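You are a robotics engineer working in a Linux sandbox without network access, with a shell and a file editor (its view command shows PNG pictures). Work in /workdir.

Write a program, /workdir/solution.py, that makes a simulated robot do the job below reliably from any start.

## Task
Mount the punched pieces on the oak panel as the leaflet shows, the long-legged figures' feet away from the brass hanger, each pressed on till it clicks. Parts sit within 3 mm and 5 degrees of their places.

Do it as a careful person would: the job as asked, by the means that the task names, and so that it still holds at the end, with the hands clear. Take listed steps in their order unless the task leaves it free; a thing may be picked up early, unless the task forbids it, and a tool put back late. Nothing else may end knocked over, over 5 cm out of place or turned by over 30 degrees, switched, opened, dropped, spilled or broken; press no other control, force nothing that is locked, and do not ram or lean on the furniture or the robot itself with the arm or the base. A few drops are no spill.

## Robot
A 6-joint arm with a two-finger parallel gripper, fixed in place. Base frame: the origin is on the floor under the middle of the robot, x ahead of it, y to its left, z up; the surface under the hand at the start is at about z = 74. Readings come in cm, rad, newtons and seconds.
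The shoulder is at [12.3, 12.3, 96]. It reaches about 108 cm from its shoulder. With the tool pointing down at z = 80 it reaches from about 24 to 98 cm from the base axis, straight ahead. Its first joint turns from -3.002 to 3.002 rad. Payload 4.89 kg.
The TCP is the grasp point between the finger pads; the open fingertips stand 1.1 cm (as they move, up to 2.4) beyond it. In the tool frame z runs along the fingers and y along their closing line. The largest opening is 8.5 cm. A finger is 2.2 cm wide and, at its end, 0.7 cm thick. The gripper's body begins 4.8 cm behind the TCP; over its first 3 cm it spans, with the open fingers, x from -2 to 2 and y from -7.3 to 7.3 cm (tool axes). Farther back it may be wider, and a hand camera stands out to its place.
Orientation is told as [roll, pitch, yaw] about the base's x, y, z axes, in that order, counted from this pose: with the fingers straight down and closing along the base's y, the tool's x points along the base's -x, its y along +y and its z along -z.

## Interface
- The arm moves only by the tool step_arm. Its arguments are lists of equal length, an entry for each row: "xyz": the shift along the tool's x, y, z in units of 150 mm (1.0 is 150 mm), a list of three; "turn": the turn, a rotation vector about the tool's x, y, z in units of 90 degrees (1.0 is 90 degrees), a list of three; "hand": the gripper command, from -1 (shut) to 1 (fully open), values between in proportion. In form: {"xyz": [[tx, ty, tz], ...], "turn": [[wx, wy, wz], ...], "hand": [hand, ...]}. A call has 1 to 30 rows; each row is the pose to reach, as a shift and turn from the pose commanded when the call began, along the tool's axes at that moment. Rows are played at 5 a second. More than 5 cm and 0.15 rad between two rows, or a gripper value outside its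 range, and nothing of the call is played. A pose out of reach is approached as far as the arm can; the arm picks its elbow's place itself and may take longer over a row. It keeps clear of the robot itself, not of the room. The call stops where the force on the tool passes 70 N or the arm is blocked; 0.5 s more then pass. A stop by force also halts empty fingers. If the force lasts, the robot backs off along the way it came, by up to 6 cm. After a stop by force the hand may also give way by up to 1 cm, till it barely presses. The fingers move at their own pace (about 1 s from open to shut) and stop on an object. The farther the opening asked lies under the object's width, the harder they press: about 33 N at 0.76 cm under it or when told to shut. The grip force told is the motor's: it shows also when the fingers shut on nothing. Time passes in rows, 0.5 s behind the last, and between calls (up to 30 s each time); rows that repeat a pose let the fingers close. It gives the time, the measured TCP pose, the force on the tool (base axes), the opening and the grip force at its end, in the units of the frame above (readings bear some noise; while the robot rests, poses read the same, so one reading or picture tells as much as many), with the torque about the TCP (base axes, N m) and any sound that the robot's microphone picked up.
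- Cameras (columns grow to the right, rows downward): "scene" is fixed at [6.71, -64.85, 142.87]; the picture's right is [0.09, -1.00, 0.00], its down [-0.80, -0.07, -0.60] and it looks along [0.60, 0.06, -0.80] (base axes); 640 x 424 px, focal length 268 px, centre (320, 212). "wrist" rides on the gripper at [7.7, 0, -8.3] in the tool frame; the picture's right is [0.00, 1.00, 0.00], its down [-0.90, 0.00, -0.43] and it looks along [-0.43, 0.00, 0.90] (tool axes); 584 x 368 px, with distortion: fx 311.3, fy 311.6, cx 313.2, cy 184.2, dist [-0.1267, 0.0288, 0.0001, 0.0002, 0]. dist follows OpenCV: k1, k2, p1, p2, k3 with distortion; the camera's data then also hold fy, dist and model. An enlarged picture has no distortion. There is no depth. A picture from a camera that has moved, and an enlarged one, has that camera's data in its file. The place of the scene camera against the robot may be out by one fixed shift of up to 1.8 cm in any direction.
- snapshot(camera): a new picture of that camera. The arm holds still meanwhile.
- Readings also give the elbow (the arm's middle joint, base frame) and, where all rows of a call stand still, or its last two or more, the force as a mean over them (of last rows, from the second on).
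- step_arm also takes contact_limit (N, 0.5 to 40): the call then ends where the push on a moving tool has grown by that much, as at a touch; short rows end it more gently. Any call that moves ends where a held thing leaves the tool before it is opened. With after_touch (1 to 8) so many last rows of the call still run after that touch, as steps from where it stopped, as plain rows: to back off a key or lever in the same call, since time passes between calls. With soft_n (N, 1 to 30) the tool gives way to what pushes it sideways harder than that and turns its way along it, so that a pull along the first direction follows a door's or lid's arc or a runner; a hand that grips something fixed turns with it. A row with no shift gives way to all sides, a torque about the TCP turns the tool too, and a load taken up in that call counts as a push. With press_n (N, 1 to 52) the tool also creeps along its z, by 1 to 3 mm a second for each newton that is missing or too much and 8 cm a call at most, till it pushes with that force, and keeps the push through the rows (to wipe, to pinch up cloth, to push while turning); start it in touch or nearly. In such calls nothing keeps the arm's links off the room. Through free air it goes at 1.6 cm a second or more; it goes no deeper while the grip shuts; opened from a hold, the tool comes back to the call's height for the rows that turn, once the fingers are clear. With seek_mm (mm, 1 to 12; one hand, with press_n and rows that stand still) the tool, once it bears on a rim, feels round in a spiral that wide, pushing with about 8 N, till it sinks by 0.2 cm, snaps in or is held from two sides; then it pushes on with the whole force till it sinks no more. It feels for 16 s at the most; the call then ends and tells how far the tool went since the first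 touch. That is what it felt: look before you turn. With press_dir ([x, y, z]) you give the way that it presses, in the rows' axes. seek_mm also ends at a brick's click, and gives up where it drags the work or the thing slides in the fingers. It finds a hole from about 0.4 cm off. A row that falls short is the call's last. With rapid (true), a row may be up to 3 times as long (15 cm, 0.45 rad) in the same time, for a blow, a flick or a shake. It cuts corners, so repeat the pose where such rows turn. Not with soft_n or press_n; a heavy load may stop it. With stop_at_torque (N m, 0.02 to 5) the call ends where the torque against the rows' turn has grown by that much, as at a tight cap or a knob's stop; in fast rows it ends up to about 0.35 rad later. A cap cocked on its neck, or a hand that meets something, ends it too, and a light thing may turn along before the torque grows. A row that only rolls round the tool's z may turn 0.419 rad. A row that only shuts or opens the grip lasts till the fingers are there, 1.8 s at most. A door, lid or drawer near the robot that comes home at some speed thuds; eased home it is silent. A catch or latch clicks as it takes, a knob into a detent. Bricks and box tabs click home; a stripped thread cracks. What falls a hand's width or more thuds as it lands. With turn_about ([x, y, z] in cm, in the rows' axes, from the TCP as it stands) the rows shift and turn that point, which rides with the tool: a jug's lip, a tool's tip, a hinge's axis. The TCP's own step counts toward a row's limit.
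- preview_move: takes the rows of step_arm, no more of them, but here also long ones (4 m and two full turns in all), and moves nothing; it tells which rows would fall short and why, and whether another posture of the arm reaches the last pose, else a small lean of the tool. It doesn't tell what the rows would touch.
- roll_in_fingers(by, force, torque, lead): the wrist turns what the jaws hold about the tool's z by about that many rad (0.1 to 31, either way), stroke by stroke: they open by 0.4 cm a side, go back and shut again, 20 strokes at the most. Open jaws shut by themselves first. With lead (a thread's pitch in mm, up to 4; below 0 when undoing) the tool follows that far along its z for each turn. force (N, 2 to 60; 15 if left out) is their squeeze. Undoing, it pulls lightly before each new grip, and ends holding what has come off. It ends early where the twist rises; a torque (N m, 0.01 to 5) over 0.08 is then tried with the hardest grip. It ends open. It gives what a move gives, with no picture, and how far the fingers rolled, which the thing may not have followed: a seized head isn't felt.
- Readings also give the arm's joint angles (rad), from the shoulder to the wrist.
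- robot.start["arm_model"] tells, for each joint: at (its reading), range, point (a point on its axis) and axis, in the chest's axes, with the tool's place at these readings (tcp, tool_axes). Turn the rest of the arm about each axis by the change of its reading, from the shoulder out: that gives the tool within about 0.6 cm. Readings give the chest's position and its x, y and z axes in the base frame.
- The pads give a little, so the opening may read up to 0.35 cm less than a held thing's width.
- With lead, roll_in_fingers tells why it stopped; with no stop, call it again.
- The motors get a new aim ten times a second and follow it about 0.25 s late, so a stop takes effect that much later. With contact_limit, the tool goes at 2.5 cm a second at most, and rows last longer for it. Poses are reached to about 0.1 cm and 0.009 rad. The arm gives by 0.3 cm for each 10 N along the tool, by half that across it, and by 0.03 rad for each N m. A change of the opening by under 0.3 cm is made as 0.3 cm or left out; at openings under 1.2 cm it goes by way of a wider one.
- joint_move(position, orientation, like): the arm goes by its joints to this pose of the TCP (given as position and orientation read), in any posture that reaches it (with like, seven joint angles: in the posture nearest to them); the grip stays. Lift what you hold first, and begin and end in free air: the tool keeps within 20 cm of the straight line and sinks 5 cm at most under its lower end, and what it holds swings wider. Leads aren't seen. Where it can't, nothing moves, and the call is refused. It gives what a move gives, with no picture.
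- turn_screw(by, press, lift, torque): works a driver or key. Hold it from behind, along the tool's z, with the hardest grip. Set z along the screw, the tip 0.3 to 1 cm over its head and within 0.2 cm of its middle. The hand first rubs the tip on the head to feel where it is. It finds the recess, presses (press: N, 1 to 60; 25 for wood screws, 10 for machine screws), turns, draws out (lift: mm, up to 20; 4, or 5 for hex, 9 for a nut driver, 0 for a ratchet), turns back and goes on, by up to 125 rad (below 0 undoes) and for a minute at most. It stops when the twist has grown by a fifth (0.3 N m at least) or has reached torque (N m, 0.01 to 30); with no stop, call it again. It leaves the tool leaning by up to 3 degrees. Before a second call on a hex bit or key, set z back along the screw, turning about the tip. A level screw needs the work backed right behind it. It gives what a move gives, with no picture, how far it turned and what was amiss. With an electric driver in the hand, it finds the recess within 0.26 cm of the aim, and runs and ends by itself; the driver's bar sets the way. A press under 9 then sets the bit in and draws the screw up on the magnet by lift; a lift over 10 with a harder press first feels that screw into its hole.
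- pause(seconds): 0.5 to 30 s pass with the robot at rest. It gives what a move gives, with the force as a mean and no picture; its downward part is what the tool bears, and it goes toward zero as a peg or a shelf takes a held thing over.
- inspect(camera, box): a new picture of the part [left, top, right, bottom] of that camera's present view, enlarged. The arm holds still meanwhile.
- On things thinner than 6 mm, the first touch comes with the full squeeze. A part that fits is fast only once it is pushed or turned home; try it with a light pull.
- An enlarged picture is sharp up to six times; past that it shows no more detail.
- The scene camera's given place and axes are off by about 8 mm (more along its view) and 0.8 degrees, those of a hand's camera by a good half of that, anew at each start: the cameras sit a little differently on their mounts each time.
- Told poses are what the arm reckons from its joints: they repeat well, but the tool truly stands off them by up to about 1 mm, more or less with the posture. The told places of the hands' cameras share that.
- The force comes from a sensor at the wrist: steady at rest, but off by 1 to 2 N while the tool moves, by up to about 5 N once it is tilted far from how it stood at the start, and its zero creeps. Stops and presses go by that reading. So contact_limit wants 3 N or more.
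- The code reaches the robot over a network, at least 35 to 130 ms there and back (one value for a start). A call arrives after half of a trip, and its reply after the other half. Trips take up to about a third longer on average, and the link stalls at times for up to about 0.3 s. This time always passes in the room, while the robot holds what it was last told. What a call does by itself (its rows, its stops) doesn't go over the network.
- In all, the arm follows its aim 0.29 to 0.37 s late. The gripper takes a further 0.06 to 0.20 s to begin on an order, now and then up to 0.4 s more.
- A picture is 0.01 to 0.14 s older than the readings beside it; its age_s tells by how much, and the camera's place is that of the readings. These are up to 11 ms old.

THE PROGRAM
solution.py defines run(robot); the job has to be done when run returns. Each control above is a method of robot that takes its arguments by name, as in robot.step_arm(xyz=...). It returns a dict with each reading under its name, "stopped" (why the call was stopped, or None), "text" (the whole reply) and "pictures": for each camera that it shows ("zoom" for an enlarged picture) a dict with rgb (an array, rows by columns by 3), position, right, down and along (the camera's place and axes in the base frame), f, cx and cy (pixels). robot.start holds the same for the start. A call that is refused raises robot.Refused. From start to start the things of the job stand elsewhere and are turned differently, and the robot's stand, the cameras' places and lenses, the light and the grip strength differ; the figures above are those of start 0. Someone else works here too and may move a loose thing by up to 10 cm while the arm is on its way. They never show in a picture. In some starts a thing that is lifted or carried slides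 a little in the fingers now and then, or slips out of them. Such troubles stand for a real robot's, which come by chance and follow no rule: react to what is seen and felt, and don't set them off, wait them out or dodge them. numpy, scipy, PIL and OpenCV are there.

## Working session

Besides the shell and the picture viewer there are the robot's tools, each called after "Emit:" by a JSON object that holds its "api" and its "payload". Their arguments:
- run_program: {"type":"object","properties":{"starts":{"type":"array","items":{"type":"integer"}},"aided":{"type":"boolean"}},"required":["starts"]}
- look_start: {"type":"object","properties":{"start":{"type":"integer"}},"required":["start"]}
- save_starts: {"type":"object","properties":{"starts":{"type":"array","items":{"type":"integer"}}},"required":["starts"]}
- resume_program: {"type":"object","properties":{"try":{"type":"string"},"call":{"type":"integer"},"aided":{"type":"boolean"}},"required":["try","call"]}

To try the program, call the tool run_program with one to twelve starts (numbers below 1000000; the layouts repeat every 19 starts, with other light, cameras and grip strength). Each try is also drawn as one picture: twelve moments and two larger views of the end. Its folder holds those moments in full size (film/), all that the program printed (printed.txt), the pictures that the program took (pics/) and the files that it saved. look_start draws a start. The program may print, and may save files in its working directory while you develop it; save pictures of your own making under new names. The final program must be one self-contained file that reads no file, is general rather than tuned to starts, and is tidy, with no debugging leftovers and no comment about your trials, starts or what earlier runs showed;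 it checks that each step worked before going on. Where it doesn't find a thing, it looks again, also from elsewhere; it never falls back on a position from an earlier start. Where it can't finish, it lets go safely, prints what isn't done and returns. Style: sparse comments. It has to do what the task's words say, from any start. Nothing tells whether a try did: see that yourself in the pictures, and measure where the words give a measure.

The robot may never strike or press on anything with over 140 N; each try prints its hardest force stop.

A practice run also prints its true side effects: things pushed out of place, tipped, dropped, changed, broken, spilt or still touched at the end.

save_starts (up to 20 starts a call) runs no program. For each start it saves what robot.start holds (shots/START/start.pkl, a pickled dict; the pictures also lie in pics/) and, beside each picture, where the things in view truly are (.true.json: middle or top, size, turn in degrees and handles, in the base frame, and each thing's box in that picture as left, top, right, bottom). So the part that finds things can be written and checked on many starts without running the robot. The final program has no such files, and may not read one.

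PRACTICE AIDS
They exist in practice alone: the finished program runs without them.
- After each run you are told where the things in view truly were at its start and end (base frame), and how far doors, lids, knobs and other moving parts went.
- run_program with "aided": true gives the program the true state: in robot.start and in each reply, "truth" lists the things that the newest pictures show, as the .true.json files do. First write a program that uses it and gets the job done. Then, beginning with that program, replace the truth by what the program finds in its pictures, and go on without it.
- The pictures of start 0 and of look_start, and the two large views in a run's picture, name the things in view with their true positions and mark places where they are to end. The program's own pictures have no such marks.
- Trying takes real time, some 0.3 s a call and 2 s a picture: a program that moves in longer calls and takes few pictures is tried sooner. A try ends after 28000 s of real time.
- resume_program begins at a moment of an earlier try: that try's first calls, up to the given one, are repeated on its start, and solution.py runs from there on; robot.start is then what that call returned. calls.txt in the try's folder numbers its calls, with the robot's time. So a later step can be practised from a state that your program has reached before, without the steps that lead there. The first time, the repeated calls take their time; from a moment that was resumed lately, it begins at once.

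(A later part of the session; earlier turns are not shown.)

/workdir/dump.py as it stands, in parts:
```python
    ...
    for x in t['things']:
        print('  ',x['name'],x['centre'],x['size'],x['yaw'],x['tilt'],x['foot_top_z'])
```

View /workdir/pics/a.png

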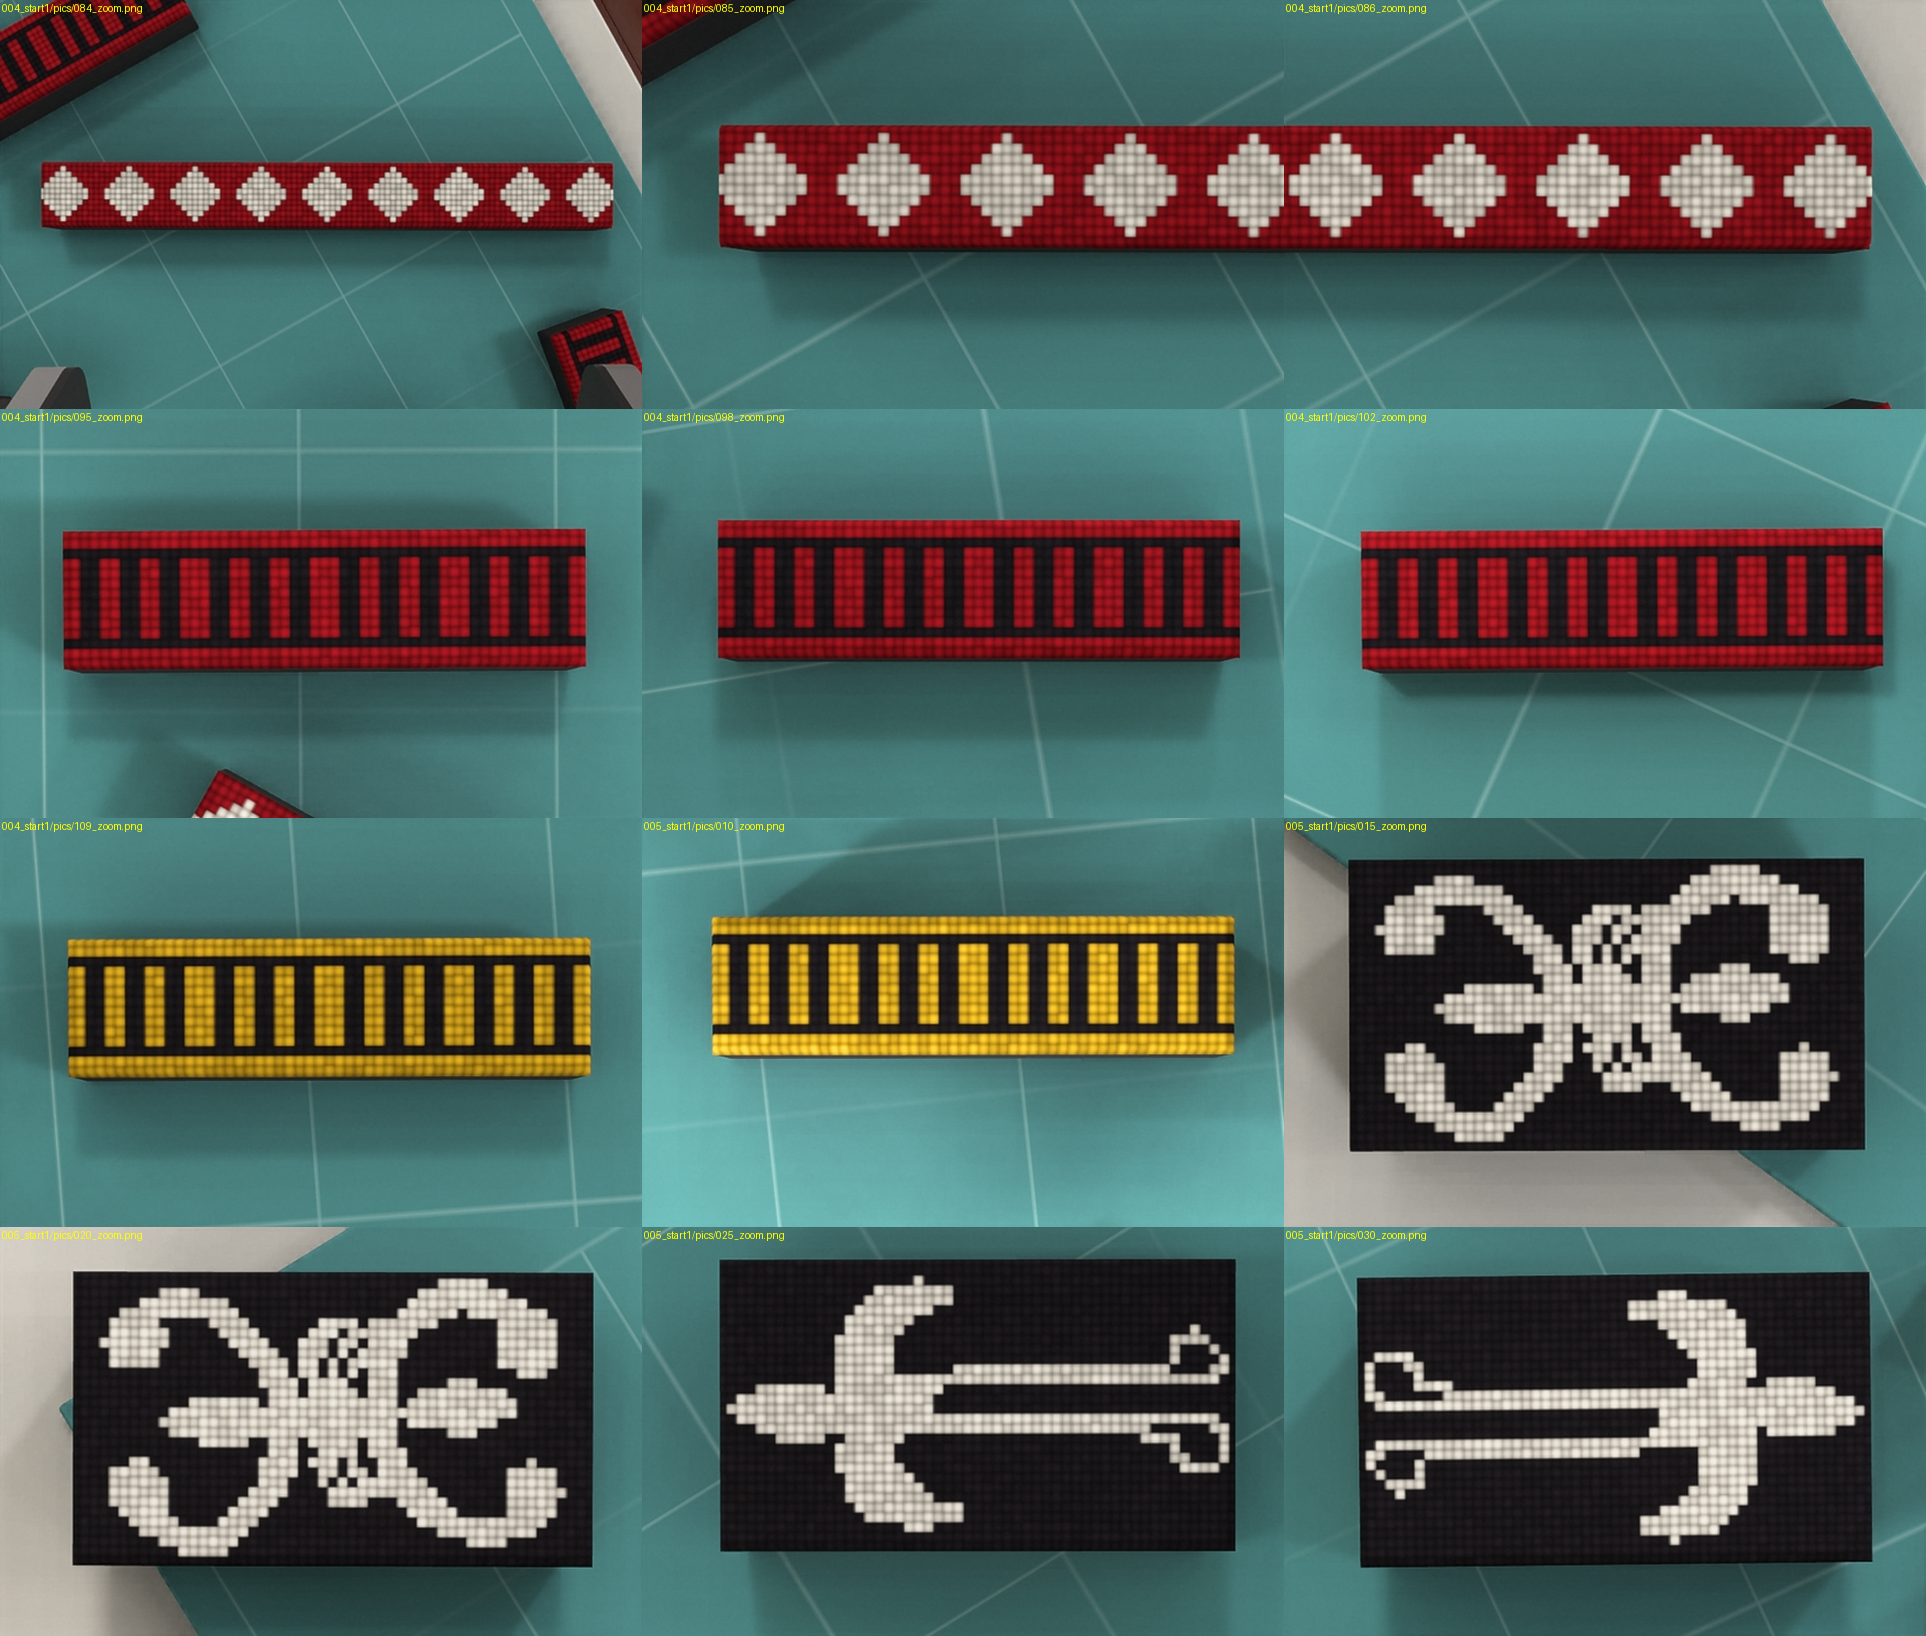

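```bash
cd /workdir; cat > off0.py <<'E'
import json,glob,numpy as np,cv2
from PIL import Image
from scipy.spatial.transform import Rotation as Rot
from scipy.optimize import least_squares
def load(f):
    p={k:(np.array(v,float) if isinstance(v,list) else v) for k,v in json.load(open(f[:-4]+'.json')).items()}
    p['rgb']=np.array(Image.open(f).convert('RGB')); return p
def Rz(a): return Rot.from_euler('z',a).as_matrix()
def pose(pic,c):
    M=Rot.from_matrix(np.array([pic['right'],pic['down'],pic['along']]).T).as_matrix()
    return M@Rot.from_rotvec(c[3:]).as_matrix(), pic['position']+M@c[:3]
def proj(pic,P,c=np.zeros(6)):
    M,t=pose(pic,c); q=(np.atleast_2d(P)-t)@M
    x=q[:,:2]/q[:,2:]
    if 'dist' in pic:
        k1,k2,p1,p2,_=pic['dist']; r=(x**2).sum(1); a,b=x.T; s=1+k1*r+k2*r*r
        x=np.c_[a*s+2*p1*a*b+p2*(r+2*a*a),b*s+p1*(r+2*b*b)+2*p2*a*b]
    return x*[pic['f'],pic.get('fy',pic['f'])]+[pic['cx']-.5,pic['cy']-.5]
E
cat > ba0.py <<'E'
from off0 import *
fs=sorted(glob.glob('runs/004_start1/pics/0[0-3]*.png'))[2:21]
pics=[load(f) for f in fs]
pegs=np.array([[x,y,0] for x in(-8.15,-4.05,0,4.05,8.15) for y in(-7.8,-1.8,1.8,7.8)]+[[x,y,0] for x in(-7,7) for y in(-10.8,10.8)],float)
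P=np.array([46.6,-22.7,76.5,np.radians(-135)]); c=np.zeros(6)
def W(P,X): return X@Rz(P[3]).T+P[:3]
def blobs(pic):
    im=cv2.GaussianBlur(pic['rgb'].astype(np.float32),(0,0),0.7)
    r=im[...,2]/(im[...,0]+5)
    k=int(pic['f']/20)|1
    bg=cv2.medianBlur(np.clip(r*200,0,255).astype(np.uint8),k+10)/200.
    e=np.clip(bg-r,0,1); return e
E=[blobs(p) for p in pics]
cv2.imwrite('pics/a.png',np.vstack([np.hstack([E[2],E[3]]),np.hstack([E[6],E[18]])])*700)
for it,win in enumerate((1.2,.8,.5,.5)):
    obs=[]
    for i,(p,e) in enumerate(zip(pics,E)):
        X=W(P,pegs); uv=proj(p,X,c)
        for j,u in enumerate(uv):
            d=(X[j]-p['position'])@p['along']; r=int(win*p['f']/d)+1
            x,y=np.round(u).astype(int)
            if x<r or y<r or x+r>=e.shape[1] or y+r>=e.shape[0]: continue
            if p['rgb'][y-r:y+r+1,x-r:x+r+1,0].min()<50: continue
            w=np.clip(e[y-r:y+r+1,x-r:x+r+1]-.05,0,.1)
            if w.sum()<.2: continue
            g=np.mgrid[-r:r+1,-r:r+1]
            obs.append((i,j,x+(w*g[1]).sum()/w.sum(),y+(w*g[0]).sum()/w.sum()))
    obs=np.array(obs); I=obs[:,0].astype(int);J=obs[:,1].astype(int)
    def mk(g): return np.array([[x,y,0] for x in(-g[0],-g[1],0,g[1],g[0]) for y in(-g[2],-g[3],g[3],g[2])]+[[x,y,0] for x in(-g[4],g[4]) for y in(-g[5],g[5])],float)
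    def res(v):
        X=W(v[:4],mk(v[10:16])); return np.concatenate([(proj(pics[i],X[J[I==i]],v[4:10])-obs[I==i,2:]+(v[16:18] if 'dist' in pics[i] else 0)).ravel() for i in range(len(pics))])
    s=least_squares(res,np.r_[P,c,8.15,4.05,7.8,1.8,7,10.8,0,0],loss='soft_l1',f_scale=.5)
    P=s.x[:4];c=s.x[4:10];pegs=mk(s.x[10:16]); print(len(obs),np.round(s.x,4),np.median(abs(s.fun)))
r=s.fun.reshape(-1,2)
for i in range(len(pics)): print(fs[i][-13:],(I==i).sum(),np.round(r[I==i].mean(0),2),np.round(r[I==i].std(0),2))
np.save('cal1.npy',np.r_[P,c])
E
python3 ba0.py
```

```text
Traceback (most recent call last):
  File "/workdir/ba0.py", line 14, in <module>
    cv2.imwrite('pics/a.png',np.vstack([np.hstack([E[2],E[3]]),np.hstack([E[6],E[18]])])*700)
                                        ~~~~~~~~~^^^^^^^^^^^^^
ValueError: all the input array dimensions except for the concatenation axis must match exactly, but along dimension 0, the array at index 0 has size 368 and the array at index 1 has size 372
```

View /workdir/pics/a.png

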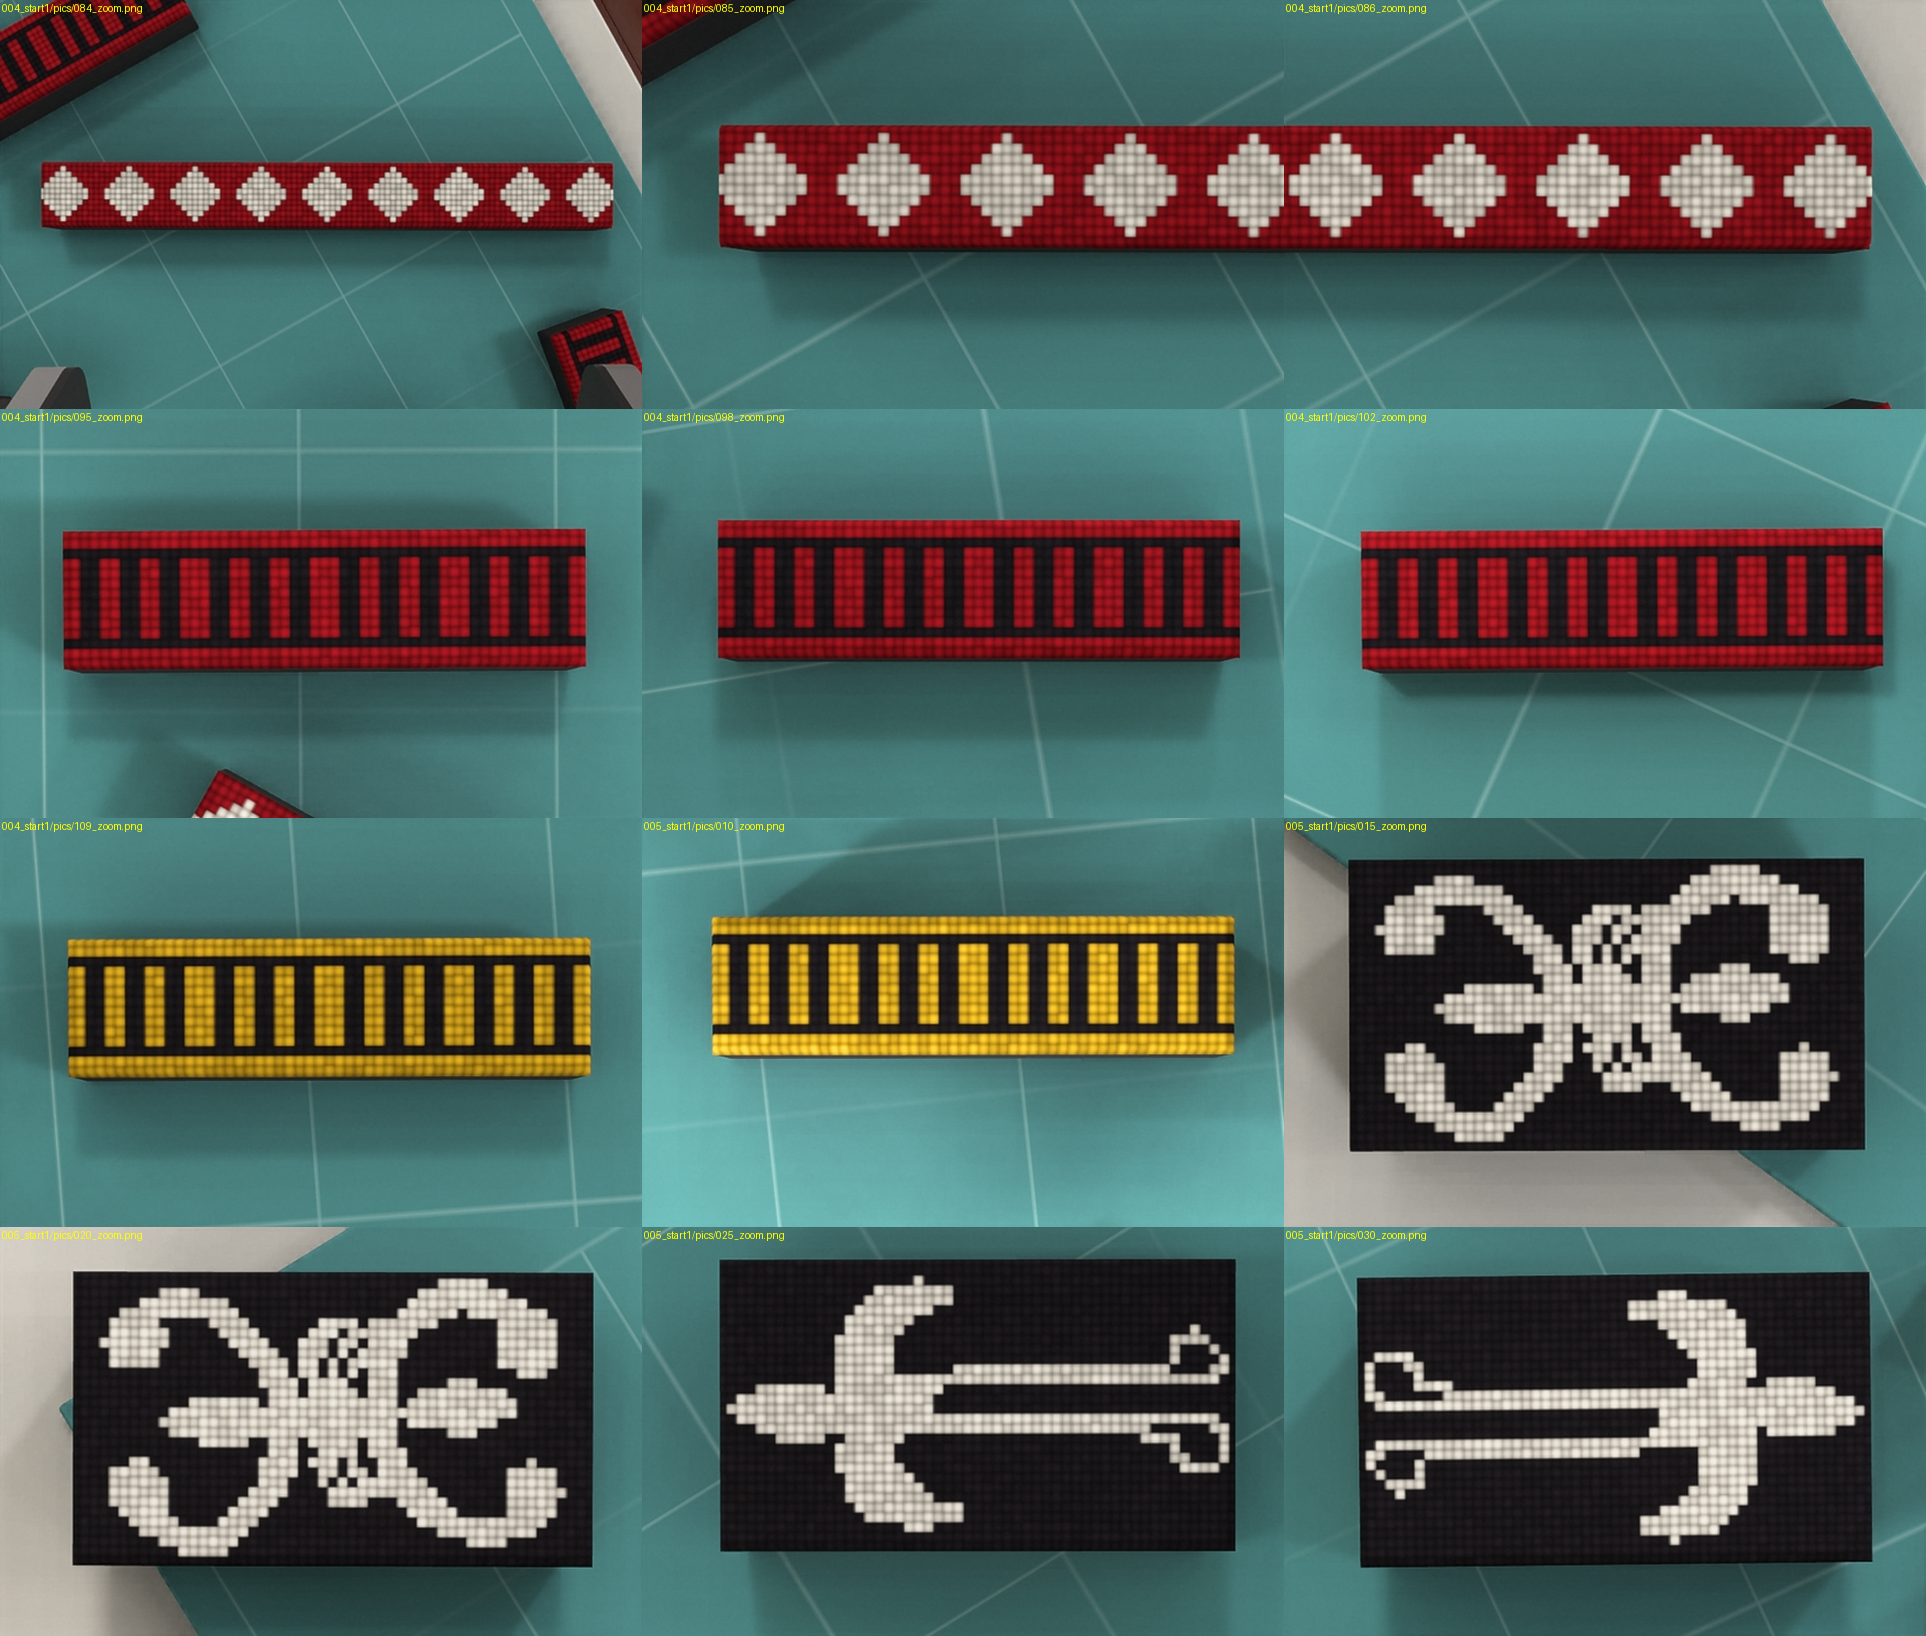

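```bash
cd /workdir; sed -i "s/^cv2.imwrite.*/cv2.imwrite('pics\/a.png',np.hstack([E[2],E[18]])*700)/" ba0.py; python3 ba0.py
```

```text
334 [ 4.67407e+01 -2.25728e+01  7.64026e+01 -2.35110e+00 -1.45200e-01
  4.46300e-01  9.00000e-04 -1.80000e-03  1.30000e-03  6.30000e-03
  8.18690e+00  4.08060e+00  7.82650e+00  1.82920e+00  6.99660e+00
  1.08509e+01 -2.00000e-01  9.04000e-02] 0.24005012720751615
354 [ 4.67427e+01 -2.25726e+01  7.64095e+01 -2.34820e+00 -1.27300e-01
  4.44000e-01 -7.00000e-03 -2.20000e-03  6.00000e-04  3.10000e-03
  8.15820e+00  4.07840e+00  7.82670e+00  1.82950e+00  6.99350e+00
  1.08064e+01 -9.49000e-02 -6.18000e-02] 0.14661247742287742
365 [ 4.67441e+01 -2.25728e+01  7.64094e+01 -2.34880e+00 -1.26000e-01
  4.30800e-01  8.70000e-03 -2.80000e-03  6.00000e-04  3.60000e-03
  8.14920e+00  4.07500e+00  7.82120e+00  1.82820e+00  6.99120e+00
  1.07936e+01 -1.03900e-01 -9.20000e-02] 0.14328754249622255
366 [ 4.67441e+01 -2.25728e+01  7.64094e+01 -2.34880e+00 -1.26000e-01
  4.30900e-01  8.70000e-03 -2.80000e-03  6.00000e-04  3.60000e-03
  8.14920e+00  4.07500e+00  7.82120e+00  1.82820e+00  6.99100e+00
  1.07934e+01 -1.04100e-01 -9.22000e-02] 0.14292417044992103
002_wrist.png 24 [-0.03 -0.14] [0.16 0.13]
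/003_zoom.png 17 [-0.02 -0.09] [0.19 0.14]
006_wrist.png 24 [-0.1   0.17] [0.12 0.19]
/007_zoom.png 16 [-0.21 -0.  ] [0.15 0.08]
009_wrist.png 24 [ 0.06 -0.02] [0.13 0.11]
/010_zoom.png 18 [ 0.04 -0.17] [0.08 0.09]
013_wrist.png 24 [0.13 0.03] [0.13 0.21]
/014_zoom.png 18 [ 0.21 -0.11] [0.09 0.12]
016_wrist.png 22 [-0.13  0.02] [0.19 0.36]
/017_zoom.png 18 [-0.15  0.33] [0.18 0.38]
020_wrist.png 24 [-0.02  0.15] [0.33 0.34]
/021_zoom.png 18 [-0.02  0.2 ] [0.43 0.66]
023_wrist.png 24 [0.05 0.19] [0.13 0.59]
/024_zoom.png 17 [0.09 0.34] [0.24 0.86]
027_wrist.png 21 [-0.05 -0.12] [0.18 0.44]
/028_zoom.png 11 [-0.06 -0.23] [0.12 0.11]
030_wrist.png 22 [-0.01  0.03] [0.7  0.14]
/031_zoom.png 10 [0.04 0.32] [0.28 0.15]
034_wrist.png 14 [-0.01 -0.13] [0.31 0.07][ WARN:0@0.426] global loadsave.cpp:1063 imwrite_ Unsupported depth image for selected encoder is fallbacked to CV_8U.
```

```bash
cd /workdir; cat > pat0.py <<'E'
from off0 import *
from scipy.ndimage import map_coordinates as mc
cal=np.load('cal1.npy'); c=cal[4:]
T=json.load(open('shots/1/pics/000_scene.true.json'))['things']
items=[(1,'runs/004_start1/pics/084_zoom.png'),(2,'runs/004_start1/pics/089_zoom.png'),(3,'runs/004_start1/pics/095_zoom.png'),(7,'runs/004_start1/pics/109_zoom.png')]+[(8+i,f'runs/005_start1/pics/0{10+5*i}_zoom.png') for i in range(5)]
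def rect(pic,P,xs,ys):
    X,Y=np.meshgrid(xs,ys); uv=proj(pic,np.c_[X.ravel(),Y.ravel(),0*X.ravel()]@Rz(P[3]).T+P[:3],c)
    return np.stack([mc(pic['rgb'][...,k].astype(float),uv.T[::-1],order=1).reshape(X.shape) for k in range(3)],-1)
for i,f in items:
    t=T[i];pic=load(f); L=max(t['size'][:2]);W=min(t['size'][:2])
    P=np.r_[t['centre'][:2],t['foot_top_z'][1],np.radians(t['yaw'])+(0 if L>10 else np.pi/2)]
    s=np.arange(-.25,.251,.005)
    def edge(xs,ys,ax):
        im=rect(pic,P,xs,ys).mean(ax); g=np.linalg.norm(np.gradient(im,axis=0),axis=1) if 'block' in t['name'] else abs(np.gradient(im[:,0]-im[:,2])); g=np.clip(g-.5*g.max(),0,None); return (g*s).sum()/g.sum()
    for it in range(3):
        a=np.linspace(.1,.45,40)*L; b=np.linspace(.38,.46,10)*W; b=np.r_[b,-b]
        e=[edge(sx*a,sy*W/2+s,1) for sx in(-1,1) for sy in(-1,1)]; ex=[edge(sx*L/2+s,b,0) for sx in(-1,1)]
        P[:3]+=Rz(P[3])@[np.mean(ex),np.mean(e),0]; P[3]+=(e[2]+e[3]-e[0]-e[1])/2/(.55*L)
    Lm=L+ex[1]-ex[0]; Wm=W+(e[1]-e[0]+e[3]-e[2])/2
    xs=np.arange(-L/2+.05,L/2-.05,.01);ys=np.arange(-W/2+.05,W/2-.05,.01)
    im=rect(pic,P,xs,ys)[...,1 if L>10 else 0]
    out=[]
    for ax,v in((1,xs),(0,ys)):
        g=(np.gradient(im,axis=ax)**2).mean(1-ax); ps=np.arange(.17,.19,.00005)
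        z=np.array([(g*np.exp(2j*np.pi*v/p)).sum() for p in ps]);k=abs(z).argmax(); out+=[ps[k],np.angle(z[k])/2/np.pi]
    print(t['name'],np.round(P[:2]-t['centre'][:2],2),np.round([Lm,Wm],3),np.round(out,4),np.round([Lm/out[0],Wm/out[2]],2))
    cx=(np.arange(-60,60)+out[1]+.5)*out[0]; cx=cx[abs(cx)<L/2-.02]; cy=(np.arange(-60,60)+out[3]+.5)*out[2]; cy=cy[abs(cy)<W/2-.02]
    g=rect(pic,P,cx,cy)[...,1 if L>10 else 0]; g=g>(np.percentile(g,95)+np.percentile(g,5))/2
    print(g.shape,np.round([cx[0],cx[-1],cy[0],cy[-1]],3))
    np.save(f'pat{i}.npy',g)
    if i in(1,3): print('\n'.join(''.join('#' if v else '.' for v in r) for r in g[:8]))
    if i in(9,11): print(np.packbits(g).tobytes().hex())
for a,b in((1,2),(3,7),(9,10),(11,12)): print((np.load(f'pat{a}.npy')!=np.load(f'pat{b}.npy')).sum())
E
python3 pat0.py
```

```text
diamond border [0.14 0.09] [18.627  2.124] [0.1791 0.494  0.1787 0.1629] [104.    11.88]
(12, 105) [-9.314  9.312 -0.954  1.012]
.........................................................................................................
....#...........#...........#...........#...........#...........#...........#...........#...........#....
...###.........###.........###.........###.........###.........###.........###.........###.........###...
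..#####.......#####.......#####.......#####.......#####.......#####.......#####.......#####.......#####..
.#######.....#######.....#######.....#######.....#######.....#######.....#######.....#######.....#######.
#########...#########...#########...#########...#########...#########...#########...#########...#########
#########...#########...#########...#########...#########...#########...#########...#########...#########
.#######.....#######.....#######.....#######.....#######.....#######.....#######.....#######.....#######.
diamond border [0.16 0.1 ] [18.63  2.12] [0.1791 0.4855 0.1787 0.1868] [103.99  11.86]
(12, 105) [-9.318  9.313 -0.95   1.017]
red ladder strip [0.16 0.06] [9.398 2.419] [0.1797 0.4962 0.1793 0.0051] [52.3  13.49]
(14, 53) [-4.673  4.672 -1.165  1.166]
#####################################################
#####################################################
.....................................................
##..##..##..###..##..##..###..##..##..###..##..##..##
##..##..##..###..##..##..###..##..##..###..##..##..##
##..##..##..###..##..##..###..##..##..###..##..##..##
##..##..##..###..##..##..###..##..##..###..##..##..##
##..##..##..###..##..##..###..##..##..###..##..##..##
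yellow ladder strip [0.12 0.13] [9.39  2.479] [ 0.1792 -0.4907  0.1794 -0.1771] [52.38 13.82]
(14, 53) [-4.659  4.662 -1.198  1.134]
yellow ladder strip [0.19 0.09] [9.412 2.486] [ 0.1798  0.4769  0.1798 -0.1778] [52.35 13.83]
(14, 53) [-4.679  4.671 -1.201  1.137]
horned figure block [0.09 0.16] [9.39  5.305] [ 0.1788 -0.4884  0.1791  0.1613] [52.52 29.62]
(30, 53) [-4.647  4.651 -2.568  2.626]
0000000000000000f800000000001fe000003c0003ff80000ffc003e1e0001fff003e078001f07c03f01e0f1f03e01f80787ff01f80fc01c57f00f807c00f36f007c00c007ba70008000001cf7800000007cefb80000001fffffc1c00001fffffeff800007ffffffff00000fefffbff800000077dcff80000007bce0e00000003b57000e00f803daf801f807c03cebe00fc07f03c76f007e01f83c1dfc03f00f83c07bf81f803ffc0003f7f8007fc0000fff0000f000003fe000000000007c0000000000000000
horned figure block [0.2  0.11] [9.384 5.307] [ 0.1785 -0.4754  0.1789  0.1577] [52.57 29.66]
(30, 53) [-4.637  4.645 -2.566  2.622]
long-legged figure block [0.11 0.08] [9.376 5.303] [ 0.1788  0.49    0.1789 -0.1663] [52.44 29.63]
(30, 53) [-4.651  4.647 -2.625  2.565]
00000000000000000000000000000000002000000000000ff000000000007fc00000000000ff000000000001fc000100000007e0001e0000001f800110000000fc001080000007e000c3fffff03f0003fffffffff80000000001ffdfc000000007ffff800000003ffffe3fffffffffffe303fffffffffc10f000000fcf80840000003f000460000001f8001e0000001fc00000000001fc00000000001fe00000000001ff00000000007ff00000000003ff00000000000380000000000000000000000000000000
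long-legged figure block [0.23 0.14] [9.392 5.313] [ 0.1793 -0.4807  0.1793  0.159 ] [52.38 29.63]
(30, 53) [-4.658  4.665 -2.571  2.628]
0
0
0
0
```

```bash
cd /workdir; cat > col0.py <<'E'
from off0 import *
import pickle
for i in (9,11):
    g=np.load(f'pat{i}.npy')
    # one word per stitch row across the piece, from foot end to head end
    print(' '.join('%08x'%int(''.join('1' if v else '0' for v in col),2) for col in g.T))
for s in range(19):
    d=pickle.load(open(f'shots/{s}/start.pkl','rb'))
    line=[]
    for cam in('wrist','scene'):
        im=d['pictures'][cam]['rgb'].astype(float); R,G,B=im.transpose(2,0,1)
        def m(k): return tuple(int(v) for v in np.median(im[k],0)) if k.sum()>20 else None
        line+=[m((G>1.3*R)&(B>1.2*R)&(G>50))]
        if cam=='wrist': line+=[m((R>3.5*G)&(R>80)),m((G>3*B)&(G>100)),m((R>1.15*G)&(R<1.6*G)&(G>1.3*B)&(G<2.2*B)&(R>110)),m(im.max(2)<40),m(im.min(2)>150)]
    print(s,*line)
E
python3 col0.py
```

```text
00000000 00000000 00000000 00000080 00f003e0 01f003f0 03f803f0 07f803f8 07f003f8 0fe080dc 0e01c01c 1c01c01c 1c01e01c 1c03e018 1c03e038 1e03e078 0f03e0f0 0783e1e0 03c1e3c0 01f9cf80 00ffff00 007ffe00 001ff800 0001e780 000bffc0 003ff9e0 00dffe60 00e7f9a0 00dff6e0 00f1e340 0067ffe0 007fffe0 007fffe0 00fc41f0 01f0e078 03e0f03c 03c0f03c 0780f01e 0701f81e 0601f80e 0e01f81e 0e00f01e 0e00f01c 0e0073fc 07f063f8 07f007f8 07f807f0 03f007f0 01f003e0 00400000 00000000 00000000 00000000
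00000000 000c1e00 00163100 00222100 00622100 00222300 003a2e00 00062800 00062800 00063800 00063000 00063000 00063000 00063000 00063000 00063000 00063000 00063000 00063000 00063000 00063000 00063000 00063000 00063000 00063000 00063000 00063000 00063000 00063018 06023018 06033018 0703f03c 0f03f07c 0783f0fc 07c3f9f8 07fffff8 07fffff8 03fffff8 01fffff0 00ffffe0 003ff700 0000f000 0001f800 0001f800 0001f800 0001f800 0001f800 0001f000 0001f000 0000e000 0000e000 00004000 00000000
0 (69, 118, 118) (103, 17, 22) (162, 123, 38) (150, 111, 72) (31, 29, 29) (181, 173, 166) (81, 139, 142)
1 (56, 97, 95) (95, 19, 24) (147, 114, 33) (131, 96, 60) (29, 28, 27) (181, 177, 168) (64, 109, 107)
2 (94, 162, 161) (132, 26, 33) (196, 152, 49) (183, 139, 88) (30, 28, 28) (236, 234, 226) (66, 118, 117)
3 (93, 161, 161) (133, 28, 35) (205, 156, 49) (209, 158, 105) (31, 28, 30) (227, 221, 213) (81, 139, 141)
4 (93, 167, 175) (135, 28, 39) (140, 106, 34) (175, 134, 90) (28, 29, 32) (237, 240, 240) (81, 124, 122)
5 (76, 133, 144) (117, 23, 33) (186, 147, 43) (146, 107, 74) (28, 25, 30) (214, 209, 216) (66, 116, 127)
6 (61, 109, 114) (101, 16, 23) (137, 107, 33) (125, 93, 60) (28, 28, 29) (187, 184, 184) (70, 116, 117)
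7 (71, 120, 121) (106, 21, 27) (190, 139, 44) (156, 113, 74) (25, 23, 25) (214, 203, 197) (74, 123, 123)
8 (83, 145, 148) (111, 24, 32) (146, 113, 34) (172, 131, 86) (30, 29, 29) (212, 209, 205) (78, 136, 141)
9 (70, 128, 135) (104, 23, 30) (139, 106, 33) (138, 106, 71) (28, 27, 28) (198, 195, 194) (70, 127, 139)
10 (53, 97, 108) (88, 12, 21) None (117, 90, 63) (28, 27, 30) (167, 167, 176) (65, 111, 118)
11 (57, 105, 109) (92, 20, 27) (150, 115, 36) (131, 101, 69) (33, 34, 34) (166, 167, 166) (66, 116, 122)
12 (73, 125, 126) (102, 22, 28) (155, 120, 35) (157, 114, 74) (25, 24, 25) (204, 196, 190) (73, 128, 133)
13 (91, 154, 156) (126, 25, 32) (180, 135, 42) (183, 136, 88) (30, 26, 28) (228, 219, 215) (75, 126, 126)
14 (56, 99, 97) (104, 16, 21) (134, 105, 32) (118, 88, 53) (24, 23, 22) (178, 172, 162) (47, 83, 81)
15 (88, 152, 157) (133, 26, 34) (147, 115, 34) (175, 133, 88) (27, 25, 28) (222, 218, 216) (74, 125, 127)
16 (75, 144, 156) (108, 23, 32) None (167, 137, 96) (24, 26, 30) (186, 197, 203) (67, 124, 134)
17 (64, 107, 103) (102, 19, 23) (154, 112, 33) (133, 94, 58) (29, 27, 26) (203, 192, 180) (71, 118, 117)
18 (62, 112, 124) (98, 19, 28) None (122, 92, 63) (28, 27, 28) (185, 184, 192) (68, 123, 137)
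```

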